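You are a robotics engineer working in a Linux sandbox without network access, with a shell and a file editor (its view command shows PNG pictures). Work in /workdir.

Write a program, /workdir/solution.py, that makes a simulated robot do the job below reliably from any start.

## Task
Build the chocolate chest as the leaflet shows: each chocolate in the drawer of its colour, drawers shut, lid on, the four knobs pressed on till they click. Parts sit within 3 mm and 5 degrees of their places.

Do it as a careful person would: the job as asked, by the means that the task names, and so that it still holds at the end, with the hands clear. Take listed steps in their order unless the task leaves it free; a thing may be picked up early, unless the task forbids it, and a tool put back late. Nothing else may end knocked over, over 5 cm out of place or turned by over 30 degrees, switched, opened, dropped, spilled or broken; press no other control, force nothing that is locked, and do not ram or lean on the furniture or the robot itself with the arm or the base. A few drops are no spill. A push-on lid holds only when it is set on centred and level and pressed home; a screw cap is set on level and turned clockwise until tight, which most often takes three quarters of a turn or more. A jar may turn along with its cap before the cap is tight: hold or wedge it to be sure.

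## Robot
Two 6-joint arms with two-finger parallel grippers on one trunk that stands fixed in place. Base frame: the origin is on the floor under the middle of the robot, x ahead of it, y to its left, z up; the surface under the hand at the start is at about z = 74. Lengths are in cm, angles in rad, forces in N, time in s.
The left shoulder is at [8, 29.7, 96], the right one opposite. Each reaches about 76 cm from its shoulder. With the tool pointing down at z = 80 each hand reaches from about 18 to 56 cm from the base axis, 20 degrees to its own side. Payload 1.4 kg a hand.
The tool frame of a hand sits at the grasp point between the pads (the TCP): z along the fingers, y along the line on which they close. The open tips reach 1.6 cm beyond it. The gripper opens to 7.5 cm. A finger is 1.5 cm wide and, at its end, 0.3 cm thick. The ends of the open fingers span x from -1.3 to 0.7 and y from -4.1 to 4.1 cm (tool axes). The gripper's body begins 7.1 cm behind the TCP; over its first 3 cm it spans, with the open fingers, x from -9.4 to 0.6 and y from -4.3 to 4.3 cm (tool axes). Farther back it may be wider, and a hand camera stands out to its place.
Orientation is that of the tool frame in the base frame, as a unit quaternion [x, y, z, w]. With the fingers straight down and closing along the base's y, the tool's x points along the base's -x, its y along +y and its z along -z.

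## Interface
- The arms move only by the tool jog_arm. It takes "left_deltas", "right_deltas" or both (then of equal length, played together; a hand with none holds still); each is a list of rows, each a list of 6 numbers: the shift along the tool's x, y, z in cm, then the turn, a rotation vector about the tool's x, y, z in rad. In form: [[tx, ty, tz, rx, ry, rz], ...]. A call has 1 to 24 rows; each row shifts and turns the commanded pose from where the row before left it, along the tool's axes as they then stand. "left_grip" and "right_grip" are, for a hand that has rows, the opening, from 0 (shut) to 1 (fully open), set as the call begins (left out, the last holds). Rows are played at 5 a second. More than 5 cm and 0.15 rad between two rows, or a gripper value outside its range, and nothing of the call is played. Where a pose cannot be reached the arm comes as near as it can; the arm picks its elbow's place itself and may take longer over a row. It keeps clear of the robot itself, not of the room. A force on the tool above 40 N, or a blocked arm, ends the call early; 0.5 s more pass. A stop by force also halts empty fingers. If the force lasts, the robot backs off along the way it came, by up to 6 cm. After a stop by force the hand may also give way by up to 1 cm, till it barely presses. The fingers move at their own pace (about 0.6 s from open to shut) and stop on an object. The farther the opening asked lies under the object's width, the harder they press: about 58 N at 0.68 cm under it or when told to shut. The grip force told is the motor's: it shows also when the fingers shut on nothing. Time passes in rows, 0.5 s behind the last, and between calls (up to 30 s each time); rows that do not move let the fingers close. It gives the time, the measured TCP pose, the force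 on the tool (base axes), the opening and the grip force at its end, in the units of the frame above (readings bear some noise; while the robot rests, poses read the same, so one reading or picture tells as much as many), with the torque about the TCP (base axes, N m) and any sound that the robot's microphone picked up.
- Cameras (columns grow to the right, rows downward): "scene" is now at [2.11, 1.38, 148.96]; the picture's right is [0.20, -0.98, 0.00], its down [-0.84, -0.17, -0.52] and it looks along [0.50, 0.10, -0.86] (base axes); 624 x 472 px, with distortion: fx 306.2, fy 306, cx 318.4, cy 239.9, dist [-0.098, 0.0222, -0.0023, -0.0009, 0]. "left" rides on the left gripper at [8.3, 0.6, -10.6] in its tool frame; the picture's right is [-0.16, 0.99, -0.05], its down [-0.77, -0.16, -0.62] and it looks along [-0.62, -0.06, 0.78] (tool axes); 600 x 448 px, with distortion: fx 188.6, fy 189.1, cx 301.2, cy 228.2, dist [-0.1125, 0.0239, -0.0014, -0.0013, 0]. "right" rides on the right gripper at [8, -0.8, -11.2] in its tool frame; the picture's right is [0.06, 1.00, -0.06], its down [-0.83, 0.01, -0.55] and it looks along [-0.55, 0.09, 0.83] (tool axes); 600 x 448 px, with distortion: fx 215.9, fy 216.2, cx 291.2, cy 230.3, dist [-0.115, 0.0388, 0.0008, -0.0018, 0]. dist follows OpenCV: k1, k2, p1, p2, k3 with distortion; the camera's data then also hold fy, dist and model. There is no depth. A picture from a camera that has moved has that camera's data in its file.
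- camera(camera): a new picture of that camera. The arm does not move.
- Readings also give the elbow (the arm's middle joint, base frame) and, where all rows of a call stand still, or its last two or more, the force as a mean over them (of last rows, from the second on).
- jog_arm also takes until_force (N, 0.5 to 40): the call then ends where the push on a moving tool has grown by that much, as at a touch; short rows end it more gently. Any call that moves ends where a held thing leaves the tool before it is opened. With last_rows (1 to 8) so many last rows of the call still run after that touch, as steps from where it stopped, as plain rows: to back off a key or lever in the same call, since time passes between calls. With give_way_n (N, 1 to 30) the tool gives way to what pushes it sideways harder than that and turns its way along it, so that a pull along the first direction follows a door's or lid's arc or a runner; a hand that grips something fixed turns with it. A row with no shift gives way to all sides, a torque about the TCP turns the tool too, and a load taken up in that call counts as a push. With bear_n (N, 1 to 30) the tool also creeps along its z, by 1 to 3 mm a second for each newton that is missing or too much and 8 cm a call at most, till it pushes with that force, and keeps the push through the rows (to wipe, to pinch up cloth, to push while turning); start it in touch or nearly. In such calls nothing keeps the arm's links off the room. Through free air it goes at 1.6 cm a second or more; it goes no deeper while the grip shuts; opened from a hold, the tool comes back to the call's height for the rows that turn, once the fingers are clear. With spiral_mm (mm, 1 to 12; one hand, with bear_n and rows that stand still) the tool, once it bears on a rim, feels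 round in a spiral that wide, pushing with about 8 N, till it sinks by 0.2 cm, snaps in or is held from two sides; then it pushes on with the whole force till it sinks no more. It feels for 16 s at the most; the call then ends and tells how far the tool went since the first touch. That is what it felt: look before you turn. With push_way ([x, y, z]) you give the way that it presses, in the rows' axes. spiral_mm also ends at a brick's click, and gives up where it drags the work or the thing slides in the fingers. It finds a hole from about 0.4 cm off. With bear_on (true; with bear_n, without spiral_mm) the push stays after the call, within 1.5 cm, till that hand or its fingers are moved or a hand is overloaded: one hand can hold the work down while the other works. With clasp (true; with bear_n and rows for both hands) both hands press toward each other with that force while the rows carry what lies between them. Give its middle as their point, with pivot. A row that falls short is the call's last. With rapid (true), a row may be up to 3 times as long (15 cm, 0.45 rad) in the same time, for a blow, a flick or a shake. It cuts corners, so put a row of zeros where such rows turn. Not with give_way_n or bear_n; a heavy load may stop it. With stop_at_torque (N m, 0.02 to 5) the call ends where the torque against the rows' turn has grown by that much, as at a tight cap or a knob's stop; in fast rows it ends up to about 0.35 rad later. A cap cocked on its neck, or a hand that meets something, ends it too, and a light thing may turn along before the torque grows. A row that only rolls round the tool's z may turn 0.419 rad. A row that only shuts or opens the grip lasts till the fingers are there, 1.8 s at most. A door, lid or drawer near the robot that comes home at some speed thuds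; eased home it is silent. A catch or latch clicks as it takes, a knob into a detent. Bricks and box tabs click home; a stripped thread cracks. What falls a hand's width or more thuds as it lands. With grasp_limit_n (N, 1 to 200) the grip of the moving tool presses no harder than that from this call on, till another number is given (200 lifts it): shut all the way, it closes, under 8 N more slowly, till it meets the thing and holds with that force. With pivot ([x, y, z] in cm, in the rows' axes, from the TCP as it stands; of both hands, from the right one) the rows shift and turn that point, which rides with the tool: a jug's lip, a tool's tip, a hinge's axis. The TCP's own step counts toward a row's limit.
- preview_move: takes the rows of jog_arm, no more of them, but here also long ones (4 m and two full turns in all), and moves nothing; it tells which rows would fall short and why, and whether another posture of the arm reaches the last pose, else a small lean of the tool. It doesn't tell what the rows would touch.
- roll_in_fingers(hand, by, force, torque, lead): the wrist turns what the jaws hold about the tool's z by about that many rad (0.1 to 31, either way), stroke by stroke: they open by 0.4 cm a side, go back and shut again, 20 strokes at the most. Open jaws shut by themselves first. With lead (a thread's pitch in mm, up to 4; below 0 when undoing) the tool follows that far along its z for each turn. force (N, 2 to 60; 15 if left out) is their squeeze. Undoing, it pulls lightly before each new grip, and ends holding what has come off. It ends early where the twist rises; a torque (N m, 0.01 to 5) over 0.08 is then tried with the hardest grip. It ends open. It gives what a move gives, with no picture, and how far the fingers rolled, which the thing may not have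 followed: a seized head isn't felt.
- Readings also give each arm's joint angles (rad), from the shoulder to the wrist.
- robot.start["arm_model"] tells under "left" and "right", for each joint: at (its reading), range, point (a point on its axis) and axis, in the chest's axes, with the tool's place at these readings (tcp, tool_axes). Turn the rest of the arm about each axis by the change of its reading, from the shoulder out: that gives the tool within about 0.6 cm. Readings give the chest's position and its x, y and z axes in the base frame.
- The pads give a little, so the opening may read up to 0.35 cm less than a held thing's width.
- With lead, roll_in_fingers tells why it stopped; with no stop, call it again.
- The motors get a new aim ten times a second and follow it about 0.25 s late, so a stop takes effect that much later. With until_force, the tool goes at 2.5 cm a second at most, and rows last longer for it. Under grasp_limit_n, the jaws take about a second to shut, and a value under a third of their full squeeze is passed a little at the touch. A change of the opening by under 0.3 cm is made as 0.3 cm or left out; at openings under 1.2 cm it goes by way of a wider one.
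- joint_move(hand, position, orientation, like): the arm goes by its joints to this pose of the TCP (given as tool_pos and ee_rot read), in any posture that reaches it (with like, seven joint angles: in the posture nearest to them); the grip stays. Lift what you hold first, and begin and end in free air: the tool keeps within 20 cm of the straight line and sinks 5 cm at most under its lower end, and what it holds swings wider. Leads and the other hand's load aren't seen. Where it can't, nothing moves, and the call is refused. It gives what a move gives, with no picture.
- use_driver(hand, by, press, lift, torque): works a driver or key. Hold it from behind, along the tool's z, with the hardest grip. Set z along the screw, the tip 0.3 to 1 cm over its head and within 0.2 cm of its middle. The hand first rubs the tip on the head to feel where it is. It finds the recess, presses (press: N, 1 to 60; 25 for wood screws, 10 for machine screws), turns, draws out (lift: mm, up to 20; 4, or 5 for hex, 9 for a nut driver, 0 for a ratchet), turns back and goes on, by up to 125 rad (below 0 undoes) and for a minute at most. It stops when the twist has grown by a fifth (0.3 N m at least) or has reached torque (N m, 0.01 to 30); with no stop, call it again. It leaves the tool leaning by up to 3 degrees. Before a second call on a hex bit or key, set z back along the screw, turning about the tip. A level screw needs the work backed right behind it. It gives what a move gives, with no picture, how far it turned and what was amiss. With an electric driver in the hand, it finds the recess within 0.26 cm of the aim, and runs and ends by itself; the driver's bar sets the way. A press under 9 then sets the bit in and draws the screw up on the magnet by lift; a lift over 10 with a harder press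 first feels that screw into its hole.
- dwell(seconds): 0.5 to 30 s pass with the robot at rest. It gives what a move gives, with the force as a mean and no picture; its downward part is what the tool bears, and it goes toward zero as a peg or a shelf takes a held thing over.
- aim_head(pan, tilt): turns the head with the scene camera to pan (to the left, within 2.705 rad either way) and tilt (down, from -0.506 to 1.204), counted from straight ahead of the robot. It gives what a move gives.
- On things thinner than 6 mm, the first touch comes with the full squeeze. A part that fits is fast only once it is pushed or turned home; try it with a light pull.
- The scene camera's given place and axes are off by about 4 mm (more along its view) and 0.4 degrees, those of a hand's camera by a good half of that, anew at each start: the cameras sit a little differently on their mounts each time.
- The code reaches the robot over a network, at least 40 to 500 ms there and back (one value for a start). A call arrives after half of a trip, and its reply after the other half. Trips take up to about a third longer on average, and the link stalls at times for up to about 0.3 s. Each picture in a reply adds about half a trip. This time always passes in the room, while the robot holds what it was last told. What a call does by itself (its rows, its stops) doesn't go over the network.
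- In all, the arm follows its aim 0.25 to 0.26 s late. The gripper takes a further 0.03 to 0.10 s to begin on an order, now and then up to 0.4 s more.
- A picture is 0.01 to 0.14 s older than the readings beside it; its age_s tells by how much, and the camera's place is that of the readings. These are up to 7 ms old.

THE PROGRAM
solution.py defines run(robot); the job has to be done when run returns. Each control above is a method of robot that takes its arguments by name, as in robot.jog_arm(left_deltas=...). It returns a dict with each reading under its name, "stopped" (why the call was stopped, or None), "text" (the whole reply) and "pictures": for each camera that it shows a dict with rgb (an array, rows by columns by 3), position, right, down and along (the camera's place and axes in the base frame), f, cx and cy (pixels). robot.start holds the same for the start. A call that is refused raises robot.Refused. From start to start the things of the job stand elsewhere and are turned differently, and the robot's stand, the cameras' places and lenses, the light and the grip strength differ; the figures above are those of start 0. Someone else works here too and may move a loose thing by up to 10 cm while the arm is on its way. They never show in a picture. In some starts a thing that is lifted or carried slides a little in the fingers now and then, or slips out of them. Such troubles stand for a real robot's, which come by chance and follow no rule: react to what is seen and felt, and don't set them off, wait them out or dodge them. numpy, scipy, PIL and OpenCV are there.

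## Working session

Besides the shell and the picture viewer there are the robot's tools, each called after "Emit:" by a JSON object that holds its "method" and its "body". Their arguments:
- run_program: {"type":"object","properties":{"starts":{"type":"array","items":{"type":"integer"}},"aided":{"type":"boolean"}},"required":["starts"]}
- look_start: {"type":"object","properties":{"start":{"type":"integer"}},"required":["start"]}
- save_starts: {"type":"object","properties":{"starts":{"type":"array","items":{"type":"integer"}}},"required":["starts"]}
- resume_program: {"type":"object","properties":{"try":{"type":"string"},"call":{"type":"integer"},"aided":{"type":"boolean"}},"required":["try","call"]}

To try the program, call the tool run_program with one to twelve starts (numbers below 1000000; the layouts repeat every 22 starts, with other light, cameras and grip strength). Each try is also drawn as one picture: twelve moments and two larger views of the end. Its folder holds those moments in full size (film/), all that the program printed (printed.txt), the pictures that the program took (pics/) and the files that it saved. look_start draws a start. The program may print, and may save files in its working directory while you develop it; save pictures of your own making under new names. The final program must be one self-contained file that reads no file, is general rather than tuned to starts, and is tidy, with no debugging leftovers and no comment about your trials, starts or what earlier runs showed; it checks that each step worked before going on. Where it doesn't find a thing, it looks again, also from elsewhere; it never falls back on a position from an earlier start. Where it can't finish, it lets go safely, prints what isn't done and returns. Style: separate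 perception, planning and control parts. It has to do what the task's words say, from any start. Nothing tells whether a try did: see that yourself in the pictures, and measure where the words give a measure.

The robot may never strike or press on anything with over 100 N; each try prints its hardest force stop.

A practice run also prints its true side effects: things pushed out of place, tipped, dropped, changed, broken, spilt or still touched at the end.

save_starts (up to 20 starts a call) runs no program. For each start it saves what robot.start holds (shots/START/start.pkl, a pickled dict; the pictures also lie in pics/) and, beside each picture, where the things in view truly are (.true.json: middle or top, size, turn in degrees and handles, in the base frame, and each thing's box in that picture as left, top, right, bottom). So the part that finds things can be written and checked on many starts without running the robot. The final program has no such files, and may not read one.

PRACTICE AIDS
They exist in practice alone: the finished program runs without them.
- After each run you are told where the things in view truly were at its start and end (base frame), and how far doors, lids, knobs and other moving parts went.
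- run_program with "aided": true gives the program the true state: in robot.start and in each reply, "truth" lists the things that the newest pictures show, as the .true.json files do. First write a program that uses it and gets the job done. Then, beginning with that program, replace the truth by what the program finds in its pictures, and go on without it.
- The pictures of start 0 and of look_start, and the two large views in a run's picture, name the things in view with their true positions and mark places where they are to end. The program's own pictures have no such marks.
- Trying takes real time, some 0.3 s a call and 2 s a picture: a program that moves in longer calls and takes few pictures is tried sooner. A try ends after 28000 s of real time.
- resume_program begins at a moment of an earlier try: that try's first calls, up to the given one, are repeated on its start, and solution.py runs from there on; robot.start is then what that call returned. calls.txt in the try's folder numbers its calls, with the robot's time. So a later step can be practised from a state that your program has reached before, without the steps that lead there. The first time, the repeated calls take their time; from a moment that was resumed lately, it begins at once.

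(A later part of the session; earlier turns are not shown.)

```bash
cd /workdir && cat src/j_control.py
```

```text
# =============================================================================
# Control: soft joints with friction, steered by their readings and by sight
# =============================================================================

FRICTION = np.array([4, 1, 6, 6, 6, 5]) / 1000
SHOULDER_FRICTION_BY_LOAD = 0.0014
STOP_SCATTER = np.array([1.0, 1.5, 2.0, 2.0, 2.2, 2.0]) / 1000
RUN_UP = np.array([0, 12, -13, 14, 12, 12]) / 1000
STIFFNESS = np.array([80, 80, 80, 10, 10, 10]) * 100
FULL_SQUEEZE, LIGHT_SQUEEZE = 200, 1.5
LEAST_JAW_STEP = 0.31
JOINT_SETS = np.array(list(itertools.product((0.0, 1.0), repeat=6)))


class Trouble(Exception):
    """A step did not work out; it may be tried again."""


class Link:
    """The robot's controls, with an ear for clicks and for word that an arm touches something."""

    def __init__(self, robot):
        self.robot, self.clicks, self.leaning = robot, 0, False

    def call(self, control, **arguments):
        try:
            reply = getattr(self.robot, control)(**arguments)
        except self.robot.Refused as refusal:
            raise Trouble(f"{control} is refused: {refusal}") from refusal
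        self.clicks += any(line.startswith("heard") and ("snap" in line or "click" in line)
                           for line in reply["text"].splitlines())
        self.leaning = "leant on" in reply["text"]
        return reply


def gauge(tool, points, axes, tolerance):
    """The matrix that turns a shift and turn of the tool into errors of points that it carries.

    The errors are taken along `axes`, in units of `tolerance` (for all, by axis or by point).
    """
    return np.vstack([np.c_[axes.T, -axes.T @ skew(point - tool[:3, 3])] / allowed[:, None]
                      for point, allowed in zip(points, np.broadcast_to(tolerance, points.shape))]
                     + [np.eye(6)[3:] / 0.06])


def tool_gauge(tool, tolerance):
    return gauge(tool, apply(tool, [(0, -2, 1), (0, 2, 1), (-1, 0, -1)]), np.eye(3), tolerance)


def play(aims, **options):
    """Play motor aims, given for one arm or both, as rows; False if the robot stopped early."""
    link, belief = next((arm.link, arm.belief) for arm in aims)
    rows = {arm.hand + "_deltas": arm.rows(aims[arm]) for arm in aims}
    gaps = {arm: arm.gap for arm in aims}
    reply = link.call("jog_arm", **rows, **options)
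    belief.read(reply)
    for arm in aims:
        arm.aim = arm.q if reply["stopped"] else aims[arm][-1]
        pressed = abs(arm.aim - arm.q) > 0.003
        belief.arms[arm.hand].play[pressed] = np.sign(arm.aim - arm.q)[pressed]
    if reply["stopped"]:
        for arm in aims:
            arm.restate()
        for arm in aims:
            if arm.holding() and "left the tool" in reply["stopped"]:
                arm.check_slip(gaps[arm])
    return not reply["stopped"]


def clasp(rest, forces):
    """Let arms push with given forces, without leaving their `rest` postures."""
    goals = {arm: q + jacobian(arm.hand, q)[:3].T @ forces[arm] / STIFFNESS for arm, q in rest.items()}
    count = max(len(arm.steps(arm.aim, goal, 0.8)) for arm, goal in goals.items())
    return play({arm: [*np.linspace(arm.aim, goal, min(count, 22) + 1)[1:], goal]
                 for arm, goal in goals.items()})


class Arm:
    """One arm. It keeps the commanded pose, and learns how far each joint stops short of it."""

    def __init__(self, link, belief, hand):
        self.link, self.belief, self.hand = link, belief, hand
        self.aim, self.grasp = self.q, None
        self.bias, self.friction, self.way = np.zeros(6), FRICTION.copy(), np.zeros(6)
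        self.restate()

    @property
    def q(self):
        return self.belief.arms[self.hand].q

    @property
    def gap(self):
        return self.belief.arms[self.hand].gap

    @property
    def squeeze(self):
        return self.belief.arms[self.hand].squeeze

    @property
    def tool(self):
        return self.belief.pose(self.hand)

    def holding(self):
        return next((part for part in self.belief.parts if part.parent == self.hand), None)

    def check_slip(self, former_gap):
        """The robot may report a slip while the jaws still press on the part; they decide."""
        if self.gap < max(former_gap - 0.3, 0.3) or self.squeeze < 0.5:
            part = self.holding()
            self.belief.lose(part)
            self.open(max(self.gap, 0) + 0.5)
            raise Trouble(f"the {part.name} has slipped out")

    def restate(self):
        """Set the commanded pose outright, so that program and robot agree on it."""
        T = forward(self.hand, np.clip(self.aim, JOINT_LOW + 0.01, JOINT_HIGH - 0.01))
        with suppress(Trouble):
            self.belief.read(self.link.call(
                "joint_move", hand=self.hand, position=T[:3, 3].tolist(),
                orientation=Rotation.from_matrix(T[:3, :3]).as_quat().tolist()))

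    def relax(self):
        """Drop what is left of the last command, and with it any push."""
        if self.send(self.steps(self.aim, self.q, 3.0)):
            self.restate()

    def rows(self, aims):
        poses = [forward(self.hand, q) for q in [self.aim, *aims]]
        return [untwist(inv(a) @ b).tolist() for a, b in zip(poses, poses[1:])]

    def send(self, aims, opening=None, **options):
        if opening is not None:
            options[self.hand + "_grip"] = float(np.clip(opening / FULLY_OPEN, 0, 1))
        return all(play({self: aims[first:first + 24]}, **options) for first in range(0, len(aims), 24))

    def steps(self, start, goal, step):
        """Even steps of the joints, each within `step` cm and the turn that a row allows."""
        for count in itertools.count(int(abs(goal - start).max() / 0.14) + 1):
            aims = np.linspace(start, goal, count + 1)
            poses = [forward(self.hand, q) for q in aims]
            if (np.array([separation(a, b) for a, b in zip(poses, poses[1:])]) < (step, 0.13)).all():
                return list(aims[1:])

    def sweep(self, postures, opening=None, step=3.2):
        """Pass through postures; if the robot stops on the way, go on more slowly."""
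        for number, posture_ in enumerate(postures, 1):
            for slower in (1, 2, 3):
                aims = self.steps(self.aim, posture_, step / slower)
                if number == len(postures):
                    aims[-1:] = [posture_ + ([self.aim, *aims][-2] - posture_) * k for k in (0.3, 0, 0)]
                if self.send(aims, opening):
                    break
            else:
                return False
        return self.arrived()

    def arrived(self):
        """The robot holds back from its own body without a word; the readings tell."""
        there = abs(self.aim - self.q).max() < 0.06 and not self.link.leaning
        if not there:
            self.relax()
        return there

    def travel(self, q, opening=None):
        """Go to a posture by a clear way. The jaws change their opening once they have room."""
        if abs(q - self.q).max() > 0.3:
            self.restate()
        held = [part for part in self.belief.located() if part.root().parent == self.hand]
        back = inv(self.tool)
        room = Room(self.belief, self.hand, dict.fromkeys(held))
        load = [(part.shape, back @ self.belief.pose(part)) for part in held]
        gaps = [self.gap] if opening is None or abs(opening - self.gap) < 0.3 else [self.gap, opening]
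        for _ in range(3):
            if room.clearance(self.q, gaps[-1]) < room.clearance(self.q, gaps[0], limit=0.5):
                self.withdraw(Z)
        return self.sweep(room.route(self.q, q, gaps, load), opening)

    def shut(self, squeeze, opening=0):
        return self.send([self.aim], opening, grasp_limit_n=squeeze)

    def shut_lightly(self, width):
        """Take hold of a frail thing; False if the fingers meet nothing.

        Jaws that are told to shut press hard for a moment, whatever the limit. So they make one
        slow step that ends just under the thing's width, and a deeper one if that was too little.
        """
        for under in (0.05, 0.13, 0.21, 0.29, 0.37):
            for spare in (1.15, LEAST_JAW_STEP - under):
                self.shut(FULL_SQUEEZE, width + spare)
            self.shut(LIGHT_SQUEEZE, self.gap - LEAST_JAW_STEP)
            if self.squeeze > LIGHT_SQUEEZE:
                return True
        return False

    def open(self, opening):
        return self.send([self.aim], min(opening, FULLY_OPEN))

    def motors(self, T):
        """Motor angles that truly bring the tool to T, with all known errors taken out."""
        q = self.belief.motors_for(self.hand, T, -0.02)
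        if q is None:
            return None
        return q + self.belief[self.hand, "offset"] - self.belief.joint_error(self.hand, q)

    def lead(self, way):
        """How far the aim of each joint must be ahead of it to move it that way."""
        load = abs(gravity_torques(self.hand, self.q)) * np.eye(6)[1]
        return self.bias + way * (self.friction + SHOULDER_FRICTION_BY_LOAD * load)

    def follow(self, moves, **options):
        """Turn the joints by each row of `moves` in turn, leading them by friction and play."""
        belief, taken_up = self.belief, self.belief.arms[self.hand].play
        way, furthest, aims = np.zeros(6), np.zeros(6), []
        for move in moves:
            turning = abs(move - furthest) > np.where(way == 0, 1e-5, 0.002)
            way = np.where(turning, np.sign(move - furthest), way)
            furthest = np.where((move - furthest) * way > 0, move, furthest)
            slack = -belief[self.hand, "play"] * (way - taken_up) * abs(way)
            goal = self.q + move + slack + self.lead(way)
            aims += self.steps(aims[-1] if aims else self.aim, goal, 4.5)
        self.way = way
        return self.send(aims + aims[-1:], **options)

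    def glide(self, poses, step=0.6, care=None, **options):
        """Move the tool along straight lines.

        `care` is a gauge of the errors that matter. Joints whose move would add more scatter
        than it removes error stay where they are.
        """
        path = [U for a, b in zip([self.tool, *poses], poses) for U in straight(a, b, step, 0.1)]
        targets = [self.motors(T) for T in [self.tool, *path]]
        if any(q is None for q in targets):
            return False
        moves = np.array(targets[1:]) - targets[0]
        active, wanted = self.choose_joints(moves, care)
        moves += np.outer(np.linspace(0, 1, len(moves) + 1)[1:], wanted - moves[-1])
        return self.follow(moves * active, **options)

    def withdraw(self, way=None):
        for distance in (3, 2):
            if self.glide([backed_off(self.tool, distance, way)], step=1.0):
                break

    def lift(self, up):
        """Raise the hand; if its load sticks, pull harder by aiming higher."""
        start = self.tool
        for height in (2.5, 3.5, 4.5, 6.0):
            goals = [shifted(start, up * height * share) for share in (1, 0.7, 0.4, 0)]
            self.glide([next((T for T in goals if self.motors(T) is not None), start)])
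            if (self.tool[:3, 3] - start[:3, 3]) @ up > 1.0:
                break

    def nudge(self, T, care):
        """A small move. Most joints would stick and then jump, so they take a run-up."""
        start, goal = self.motors(self.tool), self.motors(T)
        if start is None or goal is None:
            return False
        active, wanted = self.choose_joints(np.array([goal - start]), care)
        return self.follow([wanted - RUN_UP * active * k for k in (1, 1, 0.5, 0)])

    def choose_joints(self, moves, care):
        J = (tool_gauge(self.tool, 0.1) if care is None else care) @ jacobian(
            self.hand, self.q + moves[-1] + self.belief[self.hand, "offset"])
        needed, choices = abs(moves).max(axis=0) > 0.02, []
        for active in JOINT_SETS[(JOINT_SETS >= needed).all(axis=1)]:
            wanted = moves[-1] * active
            wanted += np.linalg.solve((J * active).T @ (J * active) + np.eye(6) * 300,
                                      (J * active).T @ J @ (moves[-1] - wanted))
            miss = np.sum((J @ (wanted - moves[-1])) ** 2) + np.sum((J * active * STOP_SCATTER) ** 2)
            choices.append((miss + 1e3 * (not active.any()), active, wanted))
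        return min(choices, key=lambda choice: choice[0])[1:]

    def learn_friction(self, start):
        """After a move through free air: see how far the joints have stopped short."""
        error = (self.aim - self.q - self.lead(self.way)).clip(-0.012, 0.012) * abs(self.way)
        error *= (abs(self.q - start) > 0.0012) | (error * self.way > 0) | (RUN_UP != 0)
        self.bias = (self.bias + 0.4 * error).clip(-0.015, 0.015)
        self.friction = (self.friction + 0.15 * error * self.way).clip(FRICTION - 0.004, 0.015)

    def miss(self, T, care):
        """The largest error by a gauge, between the tool and T."""
        tool = self.tool
        return abs(care @ np.r_[T[:3, 3] - tool[:3, 3], rot_log(T[:3, :3] @ tool[:3, :3].T)]).max()

    def trim(self, T, care, tries=4):
        """Correct by the readings till the tool is at T, as the gauge has it."""
        for _ in range(tries):
            start, near = self.q, separation(self.tool, T)[0] < 0.8
            if self.miss(T, care) < 1 or not (
                    (self.nudge(T, care) if near else self.glide([T], 1.0)) and self.arrived()):
                break
            self.learn_friction(start)
        return self.miss(T, care) < 1
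```

```bash
cd /workdir && cat src/k_skills.py
```

```text
# =============================================================================
# Skills 1: looking and searching
# =============================================================================

OVERVIEW = dict(pan=0.25, tilt=0.95)
SEARCH_GRID = ((55, 10), (55, 35), (35, 42), (28, 15), (35, -18), (55, -18))


class Observer:
    def __init__(self, robot):
        self.link, self.belief = Link(robot), Belief(robot.start)
        self.lenses = {hand: Lens(robot.start["pictures"][hand]) for hand in HANDS}
        self.arms = {hand: Arm(self.link, self.belief, hand) for hand in HANDS}
        add = self.belief.add_part
        self.carcass, self.lid, self.shelf = add("carcass"), add("lid"), add("shelf")
        self.drawers = {flavour: add("drawer", flavour) for flavour in FLAVOURS}
        self.stand, self.divider = add("stand"), add("divider")
        self.chocolates = {flavour: add("chocolate", flavour) for flavour in FLAVOURS}
        self.knobs = [add("knob") for _ in BAYS]
        self.belief.put(self.divider, self.stand, pose(Z * STAND_FLOOR), np.zeros(6))
        self.table = None

    def park(self, hands=HANDS):
        for hand in hands:
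            if abs(self.arms[hand].q - PARKED[hand]).max() > 0.1:
                self.arms[hand].travel(PARKED[hand])

    def use(self, hand):
        self.park([other(hand)])
        return self.arms[hand]

    def view(self, camera):
        shot = self.link.call("camera", camera=camera)["pictures"][camera]
        if camera not in self.lenses:
            self.lenses[camera] = Lens(shot)
        return View(self.belief, camera, self.lenses[camera], shot)

    def look(self, arm, *focus):
        """Take a picture with a hand. If nothing is where it should be, the hand itself is off."""
        view = self.view(arm.hand)
        track(view, focus)
        loose = [part for part in view.fits if part.parent is None]
        if sum(map(view.denies, loose)) > 1 and not any(map(view.confirms, loose)):
            self.belief.loosen((arm.hand, "drift"), JOINT_DRIFT * 8)
            track(view, focus)
        return view

    def look_at(self, point, distance, *focus, hand=None, **wishes):
        """Look at a point with the given or else the nearer hand; with the other if need be."""
        first = hand or min(HANDS, key=lambda name: norm(point - ARM_BASE[name]))
        for name in (first, other(first)):
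            arm = self.use(name)
            q = plan_view(self.belief, name, point, distance, room_needed=1.5, **wishes)
            if q is not None and not arm.holding() and arm.travel(q, FULLY_OPEN):
                break
        return self.look(arm, *focus)

    def inspect(self, part, **wishes):
        middle = apply(self.belief.pose(part), part.shape.middle)
        return self.look_at(middle, 19 + part.shape.radius, *part.lineage(), **wishes)

    def survey(self):
        """Look over the whole table from the head: what has moved, and what is missing?"""
        belief = self.belief
        self.park()
        belief.loosen("scene", HEAD_DOUBT * 0.3)
        view = self.view("scene")
        if self.table is None:
            self.table = table_outline(view)
            belief.walls.append(side_wall(self.table))
        loose = [part for part in belief.located() if part.parent is None]
        track(view, loose)
        covers = [belief.pose(part) for part in belief.parts
                  if part.tumbled and not part.located and not part.is_round]
        for part in loose:
            if (view.denies(part) and view.fits[part].shown > 0.8 and view.fits[part].fill < 0.55
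                    and all(norm((T - belief.pose(part))[:2, 3]) > 12 for T in covers)):
                part.located = False
        for part in belief.parts:
            if not part.located and not part.tumbled:
                find(view, part, self.table)
        belief.clutter = clutter(view, self.table)
        return view

    def calibrate(self, arm):
        """Look at the large parts from unlike postures, which shows the arm's own errors."""
        belief, seen = self.belief, []
        ahead = np.array([42, ARM_BASE[arm.hand][1] / 2])
        targets = sorted((part for part in belief.located() if part.shape.radius > 4),
                         key=lambda part: norm(belief.pose(part)[:2, 3] - ahead) - 4 * part.shape.radius)
        for distance, room_needed in ((30, 7), (26, 5), (22, 3.5), (20, 3), (20, 3)):
            for part in targets:
                middle = apply(belief.pose(part), Z * part.shape.high[2] * 0.8)
                q = plan_view(belief, arm.hand, middle, distance, seen, room_needed)
                if q is not None:
                    seen.append(q)
                    arm.travel(q, FULLY_OPEN)
                    view = self.view(arm.hand)
                    track_fingers(view)
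                    track(view)
                    break

    def is_in_slot(self):
        """Whether the divider stands in its stand; from one side alone it might be leaning on it."""
        views = (self.inspect(self.stand, along=way) for way in self.belief.pose(self.stand)[:3, 1::-1].T)
        return all(view.confirms(self.stand) and view.fits[self.stand].fill > 0.78 for view in views)

    def is_in_haunt(self, part):
        """Look whether a lost part is in the seat that it came from or was going to."""
        haunt, part.haunt = part.haunt, None
        if haunt is None or not haunt[0].root().located:
            return False
        self.belief.put(part, *haunt, ANY_WAY * 0.1)
        if part is self.divider:
            part.tumbled = not self.is_in_slot()
        else:
            view = self.inspect(part, along=Z if part.kind == "chocolate" else None)
            if view.confirms(part) or track_part(view, part, 2.0 if part.kind == "drawer" else 0.7):
                part.tumbled = (part.kind == "chocolate"
                                and spot_in_drawer(view, part, part.parent) is None)
        if part.tumbled:
            self.belief.lose(part)
        return part.located

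    def likely_spots(self, part, view):
        """Where to look closely for a part that the head's view has not made out."""
        belief, last = self.belief, self.belief.pose(part)[:2, 3]
        patches = sightings(view, part, joined(belief.pieces(part)), view.bodies().values(), self.table)
        spots = [spot for pixel in patches if (spot := on_level(view, pixel, 1.0))[0] < 78]
        if part.is_round and part.tumbled and self.lid.parent is None:
            spots += [apply(belief.pose(drawer), 2 * Z) for drawer in self.drawers.values()]
        behind_chest = belief.pose(self.carcass)[:2, 3] + (9, 0)
        spots.append(np.append(last if part.tumbled else behind_chest, belief.table + 1))
        spots = sorted(spots, key=lambda spot: norm(spot[:2] - last) or 8)[:6]
        return spots + [np.append(spot, belief.table + 1) for spot in SEARCH_GRID]

    def locate(self, part, untouched=False):
        """Look for a part till it is found: from the head, then closely from two sides."""
        part = part.root()
        if part.located or self.is_in_haunt(part):
            return
        view = self.survey()
        if part.located:
            return
        for spot in self.likely_spots(part, view):
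            part.tumbled = not untouched
            view = self.look_at(spot, 23 + part.shape.radius, along=Z)
            if part.tumbled and find_in_drawers(view, part):
                return
            if make_out(view, part, self.table, spot):
                mouth = self.belief.pose(part)[:3, 2] if part.kind == "drawer" else None
                view = self.inspect(part, hand=view.name, unlike=[self.arms[view.name].q], along=mouth)
                if make_out(view, part, self.table) or not view.denies(part):
                    return
                part.located = False
        if part is self.divider.parent is self.stand:
            part.tumbled = False
            self.belief.lose(self.divider)
        raise Trouble(f"the {part.name} is not to be seen")


# =============================================================================
# Skills 2: picking up, setting down and changing the grasp
# =============================================================================

SQUEEZE = {("drawer", "sides"): 6, ("divider", "faces"): 6, ("lid", "round"): 20,
           ("shelf", "middle"): 30}
FINGER_END = np.array([-0.1, PAD_MIDDLE, FINGER_TIP - 0.25])
HANDOVER = pose((37, 16, 21), rot_z(rad(65)))


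def is_frail(part, grasp):
    """Chocolate keeps a dent, and card buckles between its edges."""
    return part.kind == "chocolate" or grasp.style in ("ends", "edges") and part.kind != "knob"


class Worker(Observer):
    def __init__(self, robot):
        super().__init__(robot)
        self.home, self.failed_grasps = None, []

    def go(self, arm, tool, opening=None):
        q = posture(self.belief, arm.hand, tool, 0.0)
        if q is None or not arm.travel(q, opening):
            raise Trouble(f"the {arm.hand} hand does not get to its place")

    def is_still_there(self, arm, part, may_step_aside):
        """Look at a part that is about to be grasped; from elsewhere, if something hides it."""
        sought = self.stand if part.parent is self.stand else part
        view = self.look(arm, sought, sought.root())
        track_fingers(view)
        if sought.parent is None and may_step_aside and not view.tells_of(sought):
            view = self.inspect(sought, hand=arm.hand)
            self.use(arm.hand)
        if sought.parent is None and view.tells_of(sought):
            if sought.tumbled or view.fits[sought].merit < 1.35:
                make_out(view, sought, self.table)
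        if view.denies(sought) and sought.parent not in HANDS:
            if view.fits[sought].support < 0.3 or view.fits[sought].fill < 0.7:
                self.belief.lose(part)
        return part.located

    def approach(self, arm, part, grasp):
        """Bring the open jaws round a part; False if it lies otherwise than planned for."""
        belief, planned = self.belief, self.belief.pose(part)

        def target():
            return belief.pose(part) @ tool_in_part(grasp, belief.scale)

        for distance in (7, 2.5):
            q = posture(belief, arm.hand, backed_off(target(), distance), 0.01)
            if q is not None:
                arm.travel(q, opening_for(grasp, belief.scale))
                if not self.is_still_there(arm, part, distance > 5):
                    self.failed_grasps.append((arm.hand, grasp))
                    raise Trouble(f"the {part.name} is not where it was")
                if ((np.array(separation(planned, belief.pose(part))) > (1.5, 0.25)).any()
                        or posture(belief, arm.hand, target(), 0.01) is None):
                    return False
        if separation(arm.tool, target())[0] > 5 or not any(
                arm.trim(target(), tool_gauge(target(), tolerance)) for tolerance in (0.15, 0.35)):
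            self.failed_grasps.append((arm.hand, grasp))
            arm.withdraw()
            raise Trouble(f"the hand does not get to the {part.name}")
        if grasp.press is not None:
            arm.glide([shifted(target(), belief.pose(part)[:3, :3] @ grasp.press)], step=0.2)
        return True

    def pick(self, arm, part, grasp):
        """Shut the jaws that stand round a part, and lift it; till then the grasp counts as failed."""
        belief, giver = self.belief, self.arms.get(part.parent)
        width, seated = grasp.width * belief.scale, isinstance(part.parent, Part)
        up = belief.pose(part)[:3, :3] @ grasp.lean[:, 2] if seated else Z
        self.failed_grasps.append((arm.hand, grasp))
        if is_frail(part, grasp):
            caught = arm.shut_lightly(width)
        else:
            arm.shut(SQUEEZE.get((part.kind, grasp.style), FULL_SQUEEZE))
            caught = arm.gap >= min(width - 0.28, 0.1)
        if not caught or abs(arm.gap + 0.08 - width) > (1.2 if part is self.lid else 0.4):
            arm.open(opening_for(grasp, belief.scale))
            arm.withdraw()
            raise Trouble(f"the fingers have missed the {part.name}")
        part.haunt = (part.parent, part.local) if seated else None
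        self.take_hold(arm, part, grasp)
        if giver:
            giver.open(FULLY_OPEN)
            giver.withdraw(-giver.tool[:3, 2])
        if grasp.style == "peg":
            arm.glide([shifted(arm.tool, belief.pose(part)[:3, :3] @ (0, -8, 0.6))], step=0.5)
        arm.lift(up)
        self.check_hold(arm, part, self.look(arm, part))
        self.failed_grasps.pop()

    def take_hold(self, arm, part, grasp):
        """The pads centre the part and lay its faces flat against them."""
        belief = self.belief
        belief.attach(part, arm.hand)
        belief.loosen(part, (0.06, 0.3, 0.06, 0.08, 0.02, 0.08))
        R = part.local[:3, :3]
        lever, closing = R @ grasp.point * belief.scale, R @ grasp.axes[:, 1]
        J = np.array([[*Y, *np.cross(lever, Y)], [0, 0, 0, *X], [0, 0, 0, *Z]])
        error = np.r_[PAD_MIDDLE - part.local[1, 3] - lever[1], np.cross(closing, Y)[::2]]
        flat = 0.025 if grasp.style in ("round", "ends", "edges") else 0.005
        information = np.diag(np.array([0.04, flat, flat]) ** -2)
        belief.update(belief.columns(part, J), information, information @ error)
        arm.grasp = settled(grasp)

    def check_hold(self, arm, part, view):
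        """The jaws tell little of a thin wall or of a light hold; then the picture decides."""
        width, light = arm.grasp.width * self.belief.scale, is_frail(part, arm.grasp)
        felt = arm.gap > min(0.45 * width, 1.0) and (arm.squeeze > 0.5 or not light)
        seen = (width < 0.25 or light) and not view.denies(part) and self.is_between_fingers(part)
        if not (felt or seen):
            self.belief.lose(part)
            arm.open(opening_for(arm.grasp, self.belief.scale))
            raise Trouble(f"the {part.name} is not in the hand")
        if view.denies(part) and view.fits[part].fill < 0.85 and not track_part(view, part, 1.5):
            raise Trouble(f"the {part.name} has shifted in the hand")
        if part.kind == "drawer" and part.local[1, :3] @ arm.grasp.axes[:, 1] < 0:
            raise Trouble(f"the {part.name} is the wrong way round")
        if not self.is_between_fingers(part):
            raise Trouble(f"the {part.name} is sliding out of the hand")

    def is_between_fingers(self, part):
        tips = apply(inv(part.local), FINGER_END) / self.belief.scale
        outside = norm(tips - np.clip(tips, part.shape.low, part.shape.high))
        return outside < 0.35 + 0.5 * part.is_round

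    def let_go(self, arm, part, parent, local, spare=None, way=None):
        self.belief.put(part, parent, local, (ON_TABLE if parent is None else ANY_WAY) * 0.12)
        part.tumbled = False
        arm.open(max(arm.gap, 0) + (spare or arm.grasp.spare))
        arm.withdraw(way)

    def set_down(self, arm, part, T):
        belief = self.belief
        for height in (2.0, 1.2, 0.6):
            q = posture(belief, arm.hand, shifted(T, Z * height) @ inv(part.local), 0.01)
            if q is not None and arm.travel(q):
                break
        else:
            raise Trouble(f"the {part.name} does not get to its place")
        view = self.look(arm, part)
        if view.denies(part):
            track_part(view, part, 1.5)
        above = shifted(T, Z * 0.4) @ inv(part.local)
        arm.trim(above, gauge(above, apply(T, part.shape.boxes[0]), np.eye(3), (0.3, 0.3, 0.12)))
        arm.glide([shifted(above, -Z * 0.5)], step=0.3)
        rest = come_to_rest(belief, part, belief.pose(part))
        unsure = part.tumbled and (part.is_round or part.kind == "drawer" and tilt_of(rest) < 0.15)
        self.let_go(arm, part, None, shifted(rest, -Z * belief.table))
        part.tumbled, part.haunt = not lies_upright(belief, part), None
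        part.glimpses = [[Guess(1.7, 0, rest, False)]]
        if unsure or self.look(arm, part).denies(part):
            belief.lose(part)
            self.locate(part)

    def ground(self, part):
        zone = work_zone(self.home, self.belief.scale)
        return FreeGround(self.belief, part, self.table, zone[:0] if part is self.carcass else zone)

    def stations(self, part):
        return self.ground(part).stations()

    def put_aside(self, arm):
        """Set a held part down: right below if there is room, else in a free place."""
        belief, part = self.belief, arm.holding()
        room, tool = Room(belief, arm.hand, {part: None}, False), inv(part.local)
        self.use(arm.hand)
        places = [come_to_rest(belief, part, belief.pose(part))] + [T for T, _ in self.stations(part)]
        lost = [belief.pose(gone) for gone in belief.parts if not gone.located]
        places.sort(key=lambda T: any(norm((T - last)[:2, 3]) < 11 for last in lost))
        for fall, T in itertools.product((0, 0.6, 1.2, 2.5), places):
            q = posture(belief, arm.hand, shifted(T, Z * (fall + 0.6)) @ tool, 0.03)
            if q is not None and room.clearance(q, arm.gap + 2, [(part.shape, part.local)]) > 0.4:
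                return self.set_down(arm, part, shifted(T, Z * fall))
        raise Trouble(f"there is no place for the {part.name}")

    def pull_out(self, drawer):
        """Take a drawer out of the chest by its peg; gives the arm."""
        arm = self.use("left")
        if not self.approach(arm, drawer, PEG_GRASP):
            raise Trouble(f"the {drawer.name} has been moved")
        self.pick(arm, drawer, PEG_GRASP)
        return arm

    def empty(self, drawer):
        """The fingers do not get round what lies loose in a drawer, so it is tipped out."""
        belief = self.belief
        if drawer.parent is self.carcass:
            arm = self.pull_out(drawer)
        else:
            arm = self.fetch(drawer, lambda _, g: 0 if (g.style, g.pitch) == ("sides", 42) else None)
        way = plan_tipping(belief, arm.hand, drawer, self.ground(drawer).spots()[:4])
        if way is None or not (arm.travel(way[0]) and arm.sweep(way[1:])):
            raise Trouble(f"the {drawer.name} cannot be tipped")
        shaken = way[-1] + np.eye(6)[0] * 0.06 * -np.sign(way[-1][4])
        arm.send((arm.steps(way[-1], shaken, 4.5) + arm.steps(shaken, way[-1], 4.5)) * 6)
        for part in belief.family(drawer)[1:]:
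            belief.lose(part)
        arm.sweep([q - np.eye(6)[1] * 0.06 for q in way[::-1]])
        self.put_aside(arm)

    def draw_out(self, part):
        """A part that cannot be grasped is looked at anew; if that has been done, it is shifted."""
        stroke = part.tumbled and plan_stroke(self.belief, part)
        if stroke:
            hand, first, last = stroke
            arm, down = self.use(hand), -Z * lies_flat(self.belief, part)
            self.go(arm, shifted(first, Z), 0)
            self.look(arm, part)
            arm.glide([shifted(first, down * 0.8), shifted(last, down * (0.6 + part.local[2, 3]))])
            arm.withdraw(Z)
        self.belief.lose(part)

    def hold_out(self, plate):
        """A plate that lies flat is taken by its edges and held upright for the other hand."""
        belief = self.belief

        def end_cost(hand, grasp):
            square, sticks_out = abs(grasp.axes[0, 2]) > 0.99, grasp.point[1] * grasp.axes[1, 0] < -1
            return 0 if hand == "right" and square and sticks_out else None

        if plate.local[2, 3] > 0.5 and plan_stroke(belief, plate):
            self.draw_out(plate)
        arm = self.fetch(plate, end_cost)
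        plate.local = max(half_turns(belief, plate, plate.local), key=lambda T: T[2, 0] + T[0, 1])
        self.go(arm, shifted(HANDOVER, Z * belief.table) @ inv(plate.local))
        self.check_hold(arm, plate, self.look(arm, plate))

    def fetch(self, part, end_cost):
        """Get a part into a hand with a grasp that `end_cost` accepts; gives the arm."""
        belief = self.belief
        for _ in range(9):
            self.locate(part)
            if part.tumbled and part.parent in self.drawers.values():
                self.empty(part.parent)
                raise Trouble(f"the {part.name} had fallen into a drawer")
            holder = self.arms.get(part.parent)
            if holder and end_cost(holder.hand, holder.grasp) is not None:
                return self.use(holder.hand)
            if holder and part is not self.divider:
                self.put_aside(holder)
                continue
            if part.kind == "drawer" and part.facing < FACING_SURE and lies_upright(belief, part):
                self.inspect(part, along=belief.pose(part)[:3, 1])
            stands = part is not self.divider or not lies_upright(belief, part)
            hands = [hand for hand in HANDS if not self.arms[hand].holding()]
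            leg = plan_pick(belief, part, hands, end_cost, self.stations(part) if stands else [],
                            self.failed_grasps)
            if leg is None:
                if part.parent is None:
                    self.draw_out(part)
                raise Trouble(f"there is no way to grasp the {part.name}")
            hand, grasp, station = leg
            arm = self.arms[hand] if holder else self.use(hand)
            if self.approach(arm, part, grasp):
                self.pick(arm, part, grasp)
                if station is not None:
                    self.set_down(self.use(hand), part, station)
        raise Trouble(f"the {part.name} does not come to hand")

    def move(self, part, places):
        """Move a part over the table to the first of some places (pose, cost) that it can go to."""
        @lru_cache(maxsize=None)
        def room(hand, index):
            return Room(self.belief, hand, {part: places[index][0]}, False)

        def best_place(hand, grasp):
            for index, (T, toll) in enumerate(places):
                cost = grasp_cost(room(hand, index), grasp, T, 0.05 if part.parent == hand else 0.12)
                if cost is not None:
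                    return cost + toll, T
            return None, None

        arm = self.fetch(part, lambda hand, grasp: best_place(hand, grasp)[0])
        self.set_down(arm, part, best_place(arm.hand, arm.grasp)[1])

    def stand_up(self, drawer):
        """A fallen drawer may hide its open side, so it has to be seen upright before it is used."""
        if not lies_upright(self.belief, drawer):
            self.move(drawer, [place for place in self.stations(drawer) if tilt_of(place[0]) < 0.15])
        if not lies_upright(self.belief, drawer):
            raise Trouble(f"the {drawer.name} does not stand upright")
```

```bash
cd /workdir && cat src/l_fitting.py src/m_job.py src/i_ways.py
```

```text
# =============================================================================
# Skills 3: fitting parts into the chest
# =============================================================================

PRESS_FORCES = (4, 7, 10, 13, 16, 20)


class Fitter(Worker):
    def place_on(self, parent, local):
        return self.belief.pose(parent) @ self.belief.scaled(local)

    def watch(self, arm, part, *others):
        view = self.look(arm, part, *others, self.carcass)
        if part.parent == arm.hand:
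            self.check_hold(arm, part, view)
        if view.denies(self.carcass) and not track_part(view, self.carcass, 2.0):
            raise Trouble("the chest is not where it was")
        return view

    def go_to_chest(self, arm, tool, opening=None):
        """Travel to the chest, and make sure that nobody has moved it meanwhile."""
        chest, before = self.carcass, self.belief.pose(self.carcass)
        self.go(arm, tool, opening)
        view = self.look(arm, chest, *filter(None, [arm.holding()]))
        if (view.denies(chest) and not track_part(view, chest, 2.0)
                or separation(before, self.belief.pose(chest))[0] > 1.5):
            self.survey()
            raise Trouble("the chest has been moved")

    def look_from_side(self, arm, plate):
        """A hand sees a plate that it holds only edge on, so the other hand looks at its face."""
        helper, T = self.arms[other(arm.hand)], self.belief.pose(plate)
        q = plan_view(self.belief, helper.hand, T[:3, 3] + Z, 29, along=T[:3, 0])
        if q is not None and helper.travel(q, FULLY_OPEN):
            self.belief.loosen(plate, freedom(plate) * 0.3)
            self.look(helper, plate, self.carcass)
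        self.park([helper.hand])

    def steer(self, arm, part, parent, local, points, step):
        """Move, look and correct till points of the held part are where `local` puts them."""
        def goal():
            place = self.place_on(parent, local)
            tool = place @ inv(part.local)
            return tool, gauge(tool, apply(place, points * self.belief.scale),
                               self.belief.pose(parent)[:3, :3], step.tolerance)

        chest = self.belief.pose(self.carcass)
        for _ in range(4 if step.free else 2):
            tool, care = goal()
            if step.free:
                arm.trim(tool, care * 1.2)
            else:
                arm.glide([tool], step=0.35, care=care)
            self.watch(arm, part, self.carcass if part.kind == "knob" else parent)
            if arm.miss(*goal()) < 1:
                return True
            if separation(chest, self.belief.pose(self.carcass))[0] > 0.35:
                return False
        return step.free and arm.miss(*goal()) < 2.5

    def guide(self, arm, step, aim, turn):
        """Lead a held part through the stages of its way; False where it catches."""
        part, parent = step.part, step.parent
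        self.watch(arm, part, parent)
        if part is self.divider:
            self.look_from_side(arm, part)
        if part.kind == "knob":
            self.back_chest(parent)
        self.link.clicks, points = 0, apply(inv(turn), step.way.points)
        through = all(self.steer(arm, part, parent, aim @ stage_.offset @ turn, points, stage_)
                      for stage_ in step.way.stages[1:])
        if part.kind != "knob":
            return through
        part.fast = (through or self.link.clicks > 0) and self.press_home(arm, part, parent)
        return part.fast

    def insert(self, step):
        """Fetch a part and put it into its seat; where it catches, draw back and aim anew."""
        belief, part, parent, seat, way = self.belief, *step
        seating = plan_seating(belief, part, self.place_on(parent, seat), way)
        arm = self.fetch(part, lambda hand, grasp: seating(hand, grasp)[0])
        turn = seating(arm.hand, arm.grasp)[1]

        def tool_at(stage_):
            return self.place_on(parent, seat @ stage_.offset @ turn) @ inv(part.local)

        self.go_to_chest(arm, tool_at(way.stages[0]))
        rest = belief.scaled(seat) @ pose(R=rot_z(yaw_of(turn)))
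        part.haunt, is_in = None if part is self.divider else (parent, rest), False
        for side_step in way.side_steps:
            aim = seat @ pose(side_step + release_lift(belief, part))
            try:
                is_in = self.guide(arm, step, aim, turn)
            finally:
                if not is_in and arm.holding():
                    arm.glide([tool_at(stage_) for stage_ in way.stages[1::-1]])
            if is_in:
                short = (inv(self.place_on(parent, seat)) @ belief.pose(part))[1, 3]
                self.let_go(arm, part, parent, shifted(rest, Y * short * (part.kind == "drawer")),
                            way.spare, way.retreat)
                return self.check_seat(arm, part)
        part.tumbled = part.is_round
        raise Trouble(f"the {part.name} does not go in")

    def check_seat(self, arm, part):
        """Look at a part that has been let go; from above, if it does not show from here."""
        view = self.watch(arm, part, part.parent)
        if not view.confirms(part):
            view = self.inspect(part, hand=arm.hand, along=Z)
        if view.denies(part) and view.fits[part].fill < 0.8:
            self.belief.lose(part)
            raise Trouble(f"the {part.name} has not stayed in its seat")

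    def back_chest(self, drawer):
        """Set the right hand's fingertips against the back wall, behind a drawer's peg."""
        belief, arm, chest = self.belief, self.arms["right"], self.carcass
        tool, opening = plan_backing(belief, chest, drawer)
        if tool is None:
            raise Trouble("the right hand does not get behind the chest")
        if (np.array(separation(arm.tool, belief.pose(chest) @ tool)) > (1.5, 0.1)).any():
            self.go(arm, belief.pose(chest) @ shifted(tool, 1.2 * Y), opening)
        self.look(arm, chest)
        arm.glide([belief.pose(chest) @ shifted(tool, -0.05 * Y)], step=0.4)
        self.look(arm, chest)

    def press_home(self, arm, knob, drawer):
        """Press a knob against the backing hand, ever harder till it clicks.

        If no click is heard, a light pull tells: a knob that is fast takes the drawer along.
        """
        backer, push = self.arms["right"], self.belief.pose(self.carcass)[:3, 1]
        rest = {arm: arm.q, backer: backer.q}
        for force in PRESS_FORCES:
            if self.link.clicks or not clasp(rest, {arm: push * force, backer: -push * force}):
                break
        clasp(rest, dict.fromkeys(rest, np.zeros(3)))
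        if self.link.clicks:
            return True
        arm.glide([shifted(arm.tool, -0.9 * push)], step=0.3)
        self.watch(arm, knob, drawer)
        return separation(self.belief.pose(knob), self.place_on(drawer, PEG))[0] < 0.15

    def push_home(self, step):
        """Push a part that lies in the chest to the back, with both fingertips."""
        belief, arm, part, push = self.belief, self.use("left"), step.part, step.way.push
        seat, has_knob = belief.scaled(step.seat), any(kin.fast for kin in belief.family(part))
        tips = seat @ pose(push.point * belief.scale, tool_axes(QUARTER, rad(44)))
        leeway = 0.1 + 0.1 * push.opening

        def tool(ahead, up=0.0):
            place = belief.pose(self.carcass) @ shifted(tips, (0, ahead, up))
            return place @ pose((0.6, 0, -FINGER_TIP))

        for beyond in (0.15, 0.3, 0.45):
            start = min(part.local[1, 3] - seat[1, 3], 0) - 1.2 - 1.9 * has_knob
            self.go(arm, tool(start - 1.0, 2.0), push.opening)
            arm.trim(tool(start), tool_gauge(tool(start), (leeway, leeway, 0.3)))
            arm.glide([tool(beyond)], step=0.35, care=tool_gauge(tool(beyond), 0.2))
            belief.put(part, self.carcass, seat, freedom(part) * 0.2)
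            arm.glide([tool(start), tool(start - 0.5, 3.0)], step=1.5)
            self.go(arm, belief.pose(self.carcass) @ seat @ push.lookout, FULLY_OPEN)
            self.check_seat(arm, part)
            if self.sits(step):
                return
        if part is self.divider:
            belief.attach(part, None)
        elif not has_knob:
            self.pull_out(part)
        raise Trouble(f"the {part.name} does not go home")

    def sits(self, step):
        """Whether a part was in its seat when last seen. It cannot be too deep or too far back."""
        part = step.part
        off = inv(self.belief.scaled(step.seat)) @ part.local
        distance = norm(np.clip(off[:3, 3], (-1, -1, 0), (1, part.is_round, part.kind != "chocolate")))
        return (part.located and part.parent is step.parent and not part.tumbled
                and (part.fast or part.kind != "knob")
                and distance < (0.18 if step.way.push else 0.28) and tilt_of(off) < rad(4)
                and norm(off[:3, 3]) < 0.6)


# =============================================================================
# The job
# =============================================================================

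Step = namedtuple("Step", "part parent seat way")
TRIES = 10
OTHER_GAZES = (dict(pan=0.15, tilt=0.65), dict(pan=0.6, tilt=0.8), dict(pan=-0.25, tilt=0.8))


class Builder(Fitter):
    def __init__(self, robot):
        super().__init__(robot)
        self.steps, self.divider_kept = [], False

    def prepare(self):
        """Read the leaflet, find the parts and learn the errors of both arms."""
        for hand in HANDS:
            self.arms[hand].sweep([PARKED[hand]])
        self.steps = self.leaflet_steps(self.read_order())
        self.survey()
        for hand in HANDS:
            self.calibrate(self.use(hand))
        for part in self.belief.parts:
            with suppress(Trouble):
                self.locate(part, untouched=True)

    def read_order(self):
        votes = Counter()
        for gaze in (OVERVIEW, *OTHER_GAZES):
            self.link.call("aim_head", **gaze)
            votes.update(read_leaflet(self.view("scene")))
            (order, best), (_, second) = votes.most_common(2)
            if best > 1.15 * second:
                self.link.call("aim_head", **OVERVIEW)
                return order
        raise Trouble("the leaflet cannot be read")

    def leaflet_steps(self, order):
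        """What the leaflet shows, in its order; `order` gives each bay's colour."""
        def frame_step(part):
            return Step(part, self.carcass, SEATS[part.kind], WAYS_IN[part.kind])

        def row_steps(bays, way):
            drawers = [Step(self.drawers[order[bay]], self.carcass, BAYS[bay], way) for bay in bays]
            return drawers + [Step(self.chocolates[order[bay]], self.drawers[order[bay]], CUP,
                                   WAYS_IN["chocolate"]) for bay in bays]

        return [frame_step(self.divider), *row_steps((1, 0), WAYS_IN["lower drawer"]),
                frame_step(self.shelf), *row_steps((3, 2), WAYS_IN["upper drawer"]),
                frame_step(self.lid),
                *(Step(knob, self.drawers[order[bay]], PEG, WAYS_IN["knob"])
                  for knob, bay in zip(self.knobs, (1, 0, 3, 2)))]

    def make_room(self, wanted):
        """Have the chest stand at its building place, with nothing but `wanted` near its front."""
        belief, chest = self.belief, self.carcass
        self.locate(chest)
        if self.home is None:
            self.home = plan_home(belief, chest, self.table)
        self.home[2, 3] = belief.table
        astray = (np.array(separation(belief.pose(chest), self.home)) > (2.5, 0.2)).any()
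        astray &= self.lid.parent is not chest
        place, margin = (self.home, 2.0) if astray else (belief.pose(chest), 1.0)
        for part in in_the_way(belief, chest, place, margin):
            if part is not self.stand and (astray or part is not wanted):
                self.move(part, self.stations(part))
        if astray:
            self.move(chest, [(self.home, 0)])

    def fit(self, step):
        part = step.part
        for earlier in self.steps[:[s.part for s in self.steps].index(part)]:
            if not self.sits(earlier):
                self.fit(earlier)
        self.locate(part)
        self.make_room(part)
        if part is self.divider and part.parent is None and abs(self.belief.pose(part)[2, 0]) > 0.75:
            self.hold_out(part)
        if part.kind == "drawer" and part.parent is None:
            self.stand_up(part)
        if not (self.sits(step) or step.way.push and part.parent is step.parent):
            self.insert(step)
        if step.way.push:
            self.push_home(step)
        if part.kind == "chocolate" and not self.sits(step):
            self.belief.lose(part)
            self.locate(part)
        if not self.sits(step):
            part.tumbled = part.kind == "chocolate"
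            raise Trouble(f"the {part.name} does not sit right")

    def check_front(self):
        """Look at the finished chest, and put right what has moved."""
        arm, chest = self.use("left"), self.carcass
        lookout = pose((0, -8.5, 10.5), tool_axes(QUARTER, rad(35)))
        self.go_to_chest(arm, self.belief.pose(chest) @ lookout, FULLY_OPEN)
        self.watch(arm, self.lid, *self.drawers.values())
        for step in self.steps:
            if step.part.kind in ("drawer", "lid") and not self.sits(step):
                self.fit(step)

    def take_stock(self):
        """Empty the hands and see anew where everything is.

        The divider cannot stand by itself, so it gets a second chance in the hand.
        """
        for arm in self.arms.values():
            if arm.holding() is self.divider:
                self.divider_kept = not self.divider_kept
                if self.divider_kept:
                    continue
            if arm.holding():
                self.failed_grasps.append((arm.hand, arm.grasp))
                self.put_aside(arm)
        self.survey()
        for part in self.belief.parts:
            if part.tumbled:
                self.locate(part)

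    def persist(self, action, *arguments):
        """Try again after a setback, or after a picture that the fitting could make nothing of."""
        self.failed_grasps.clear()
        for _ in range(TRIES):
            try:
                if self.steps:
                    self.take_stock()
                return action(*arguments)
            except (Trouble, ValueError, ArithmeticError, cv2.error) as trouble:
                print(f"Setback: {trouble}.")
        raise Trouble("too many setbacks in one step")

    def build(self):
        self.persist(self.prepare)
        for step in self.steps:
            self.persist(self.fit, step)
        self.persist(self.check_front)

    def clear_hands(self):
        for arm in self.arms.values():
            with suppress(Trouble):
                if arm.holding():
                    self.put_aside(arm)
        with suppress(Trouble):
            self.park()


def run(robot):
    builder = Builder(robot)
    try:
        builder.build()
        print("The chest is built.")
    except Trouble as trouble:
        missing = [step.part.name for step in builder.steps if not builder.sits(step)]
        print(f"Stopped: {trouble}. Not done: {', '.join(missing) or 'the checks'}.")
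    finally:
        builder.clear_hands()


# =============================================================================
# Planning 3: the way of each part into its seat
# =============================================================================

def stage(y, z, tilt, tolerance, free=False, x=0.0, roll=0.0):
    """A pose short of the seat; `free` if nothing touches there.

    The far edge is `tilt` degrees down, and the right edge `roll` degrees.
    """
    return SimpleNamespace(offset=pose((x, y, z), rot_x(-rad(tilt)) @ rot_y(rad(roll))), free=free,
                           tolerance=np.array(tolerance))


def way_in(points, stages, hands, spare, retreat=None, doubt=(0.04, 0, 0), tries=(0, 1, -1, 2, -2),
           push=None):
    """`points` on the part are steered through `stages`; `tries` are off by multiples of `doubt`."""
    return SimpleNamespace(points=np.array(points, float), stages=stages, hands=hands, spare=spare,
                           retreat=retreat, side_steps=np.outer(tries, doubt), push=push)


def last_push(point, opening, lookout):
    """The fingertips push the part home at `point`; then the hand looks at it from `lookout`."""
    return SimpleNamespace(point=np.array(point), opening=opening, lookout=lookout)


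def foot(x, y):
    return [(-x, y, 0), (x, y, 0), (-x, -y, 0), (x, -y, 0)]


def drawer_way(sticking_out, lookout_height):
    lookout = pose((0, -3.5, lookout_height), tool_axes(QUARTER, rad(15)))
    return way_in(foot(2.6, 3.3), [
        stage(-8.3, 1.0, 0, 1.0),
        stage(-7.3, 0.5, 0, [(0.045, 0.2, 0.15)] * 2 + [(0.08, 0.2, 0.2)] * 2, free=True),
        stage(-5.8, 0.45, 0, (0.15, 0.4, 0.3)),
        stage(-4.5, 0.3, 0, (0.2, 0.45, 0.3)),
        stage(-sticking_out, 0.05, 0, (0.2, 0.4, 0.3))], ("left",), 1.2,
        tries=(0, 1, -1, 3, -3, 6, -6), push=last_push(PEG[:3, 3], 2.8, lookout))


WAYS_IN = {
    "divider": way_in([(0, 3.2, 0), (0, 3.2, 3.4), (0, -3.2, 0)], [
        stage(-6.0, 5.5, 5, 1.0),
        stage(-0.3, 4.1, 5, [(0.03, 0.13, 0.15), (0.07, 0.2, 0.3), (0.1, 0.3, 0.3)], free=True),
        stage(-0.3, 2.9, 5, (0.15, 0.3, 0.4)),
        stage(0.2, 1.5, 1.5, (0.12, 0.35, 0.4)),
        stage(0.35, 0.05, 1.2, (0.15, 0.7, 0.28))], ("left",), 1.2,
        push=last_push((0, -3.22, 1.6), 0.0, pose((-6, -4.5, 9), tool_axes(rad(62), rad(22))))),
    "lower drawer": drawer_way(2.6, 11.2),
    "upper drawer": drawer_way(1.95, 9.5),
    "shelf": way_in(foot(6.0, 3.2), [
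        stage(-1.0, 7.0, 6, 1.0),
        stage(-0.35, 5.55, 6, [(0.04, 0.15, 0.15)] * 2 + [(0.06, 0.2, 0.2)] * 2, free=True),
        stage(-0.35, 4.4, 6, (0.15, 0.3, 0.3)),
        stage(0.15, 4.35, 4, (0.15, 0.3, 0.3)),
        stage(0.15, 3.2, 0, (0.2, 0.35, 0.45)),
        stage(0.0, -0.2, 0, (0.2, 0.3, 0.5))], ("left",), 1.5),
    "lid": way_in(foot(6.6, 3.8), [
        stage(0.35, 3.5, 7, 1.0, x=0.35, roll=4),
        stage(0.35, 2.15, 7, 0.13, x=0.35, roll=4, free=True),
        stage(0.35, 1.25, 7, 0.3, x=0.35, roll=4),
        stage(-0.2, 1.22, 7, 0.35, x=-0.2, roll=4),
        stage(-0.17, -0.25, 0, (0.45, 0.45, 0.55), x=-0.17)], HANDS, 2.0, Z, (0, 0, 0.1)),
    "chocolate": way_in([(0, 0, 0)], [
        stage(-0.07, 4.2, 0, 1.0),
        stage(-0.07, 3.4, 0, (0.12, 0.2, 0.4), free=True),
        stage(-0.07, 1.2, 0, (0.07, 0.1, 0.2), free=True),
        stage(-0.07, 0.45, 0, (0.15, 0.25, 0.35)),
        stage(0, 0.2, 0, (0.2, 0.5, 0.42))], HANDS, 0.45, Z, (0.04, 0.08, 0)),
    "knob": way_in([(0, 0, 0), (0, 0, 1.8)], [
        stage(1.8, 2.2, 0, 1.0),
        stage(0.05, 0.85, 0, [(0.04, 0.15, 0.05), (0.08, 0.2, 0.09)], free=True),
        stage(0.12, -0.15, 0, (0.2, 0.45, 0.32))], ("left",), 1.5, None, (0.02, 0.06, 0)),
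}


def seatings(kind):
    """The ways (turn, cost) in which a part may be held while it goes into its seat."""
    if kind == "chocolate":
        return [(pose(Z * 1.3 * rad(lean), rot_z(rad(yaw)) @ rot_x(side * rad(lean))), cost)
                for lean, cost in ((0, 0.0), (6, 0.3), (11, 0.7)) for side in (1, -1)[:1 + bool(lean)]
                for yaw in (-10, -5, 0, 5, 10, 170, 175, 180, 185, 190)]
    if kind == "knob":
        return [(pose(R=rot_z(QUARTER)), 0.0)]
    return [(np.eye(4), 0.0)] + [(HALF_TURN, 0.0)] * (kind != "drawer")


def plan_seating(belief, part, seat, way):
    """A function that gives the cost and the turn of the best seating for a hand and a grasp."""
    known = {}
    rooms = {hand: Room(belief, hand, {part: None}, False) for hand in way.hands}
    first, last = (seat @ belief.scaled(way.stages[k].offset) for k in (0, -1))

    def cost_of(hand, grasp, turn):
        before = posture(belief, hand, first @ turn @ tool_in_part(grasp, belief.scale))
        if before is None:
            return None
        cost = grasp_cost(rooms[hand], grasp, last @ turn, 0.15, way.spare, way.retreat)
        return None if cost is None else cost + 2 * posture_cost(before)

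    def best(hand, grasp):
        if (hand not in way.hands or grasp.style in ("wall", "ends", "edges")
                or part.kind == "chocolate" and grasp.pitch not in (0, 10)):
            return None, None
        even = pose(R=rot_z(-grasp.heading * part.is_round))
        key = hand, *(even @ tool_in_part(grasp, 1)).round(3).ravel()
        if key not in known:
            choices = [(cost + toll + 0.8 * (1 + ((turn @ even)[:3, :3] @ grasp.axes)[0, 1]), turn)
                       for turn, toll in seatings(part.kind)
                       if (cost := cost_of(hand, grasp, turn @ even)) is not None]
            known[key] = min(choices, key=lambda choice: choice[0], default=(None, np.eye(4)))
        return known[key][0], known[key][1] @ even

    return best


def release_lift(belief, part):
    """How much higher a deeply held chocolate is let go, so that the fingertips stay off its cup."""
    tips = apply(inv(part.local), (0, PAD_MIDDLE, FINGER_TIP))[2] / belief.scale
    return Z * np.clip(CUP_DEPTH - tips, 0, 0.45) * (part.kind == "chocolate")


def plan_backing(belief, carcass, drawer):
    """The right hand's pose on the chest, and its opening, with both fingertips behind a peg."""
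    x, _, z = apply(drawer.local, PEG[:3, 3] * belief.scale)
    room, choices = Room(belief, "right"), []
    for (slant, opening), lean in itertools.product(((15, 4.5), (25, 3.6), (35, 2.8), (45, 2.2)),
                                                    (-25, -15)):
        tips = pose((x, BACK_WALL * belief.scale, z), rot_y(rad(slant)) @ tool_axes(QUARTER, rad(lean)))
        tool = tips @ pose((-0.6, 0, -FINGER_TIP))
        q = posture(belief, "right", belief.pose(carcass) @ shifted(tool, 1.2 * Y))
        if q is not None:
            crowding = 0.5 - room.clearance(q, opening, limit=0.5)
            choices.append((posture_cost(q) + 0.04 * (slant + lean) + 6 * crowding, tool, opening))
    return min(choices, key=lambda choice: choice[0], default=(0, None, None))[1:]
```

```bash
cd /workdir && for s in 1075 1086; do echo == $s; cat runs/099_start$s/printed.txt | head -20; grep -n -i 'slipped\|TROUBLE\|setback' runs/099_start$s/log.txt | cut -c1-200; done
```

```text
== 1075
Setback: the blue chocolate has slipped out.
DONE
cpu 108 calls 1069
506:[690 1170s] PRINT Setback: the blue chocolate has slipped out.
== 1086
Setback: the red chocolate has slipped out.
Setback: the knob has slipped out.
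DONE
cpu 146 calls 1264
294:[414 651s] PRINT Setback: the red chocolate has slipped out.
698:[931 1432s] PRINT Setback: the knob has slipped out.
```

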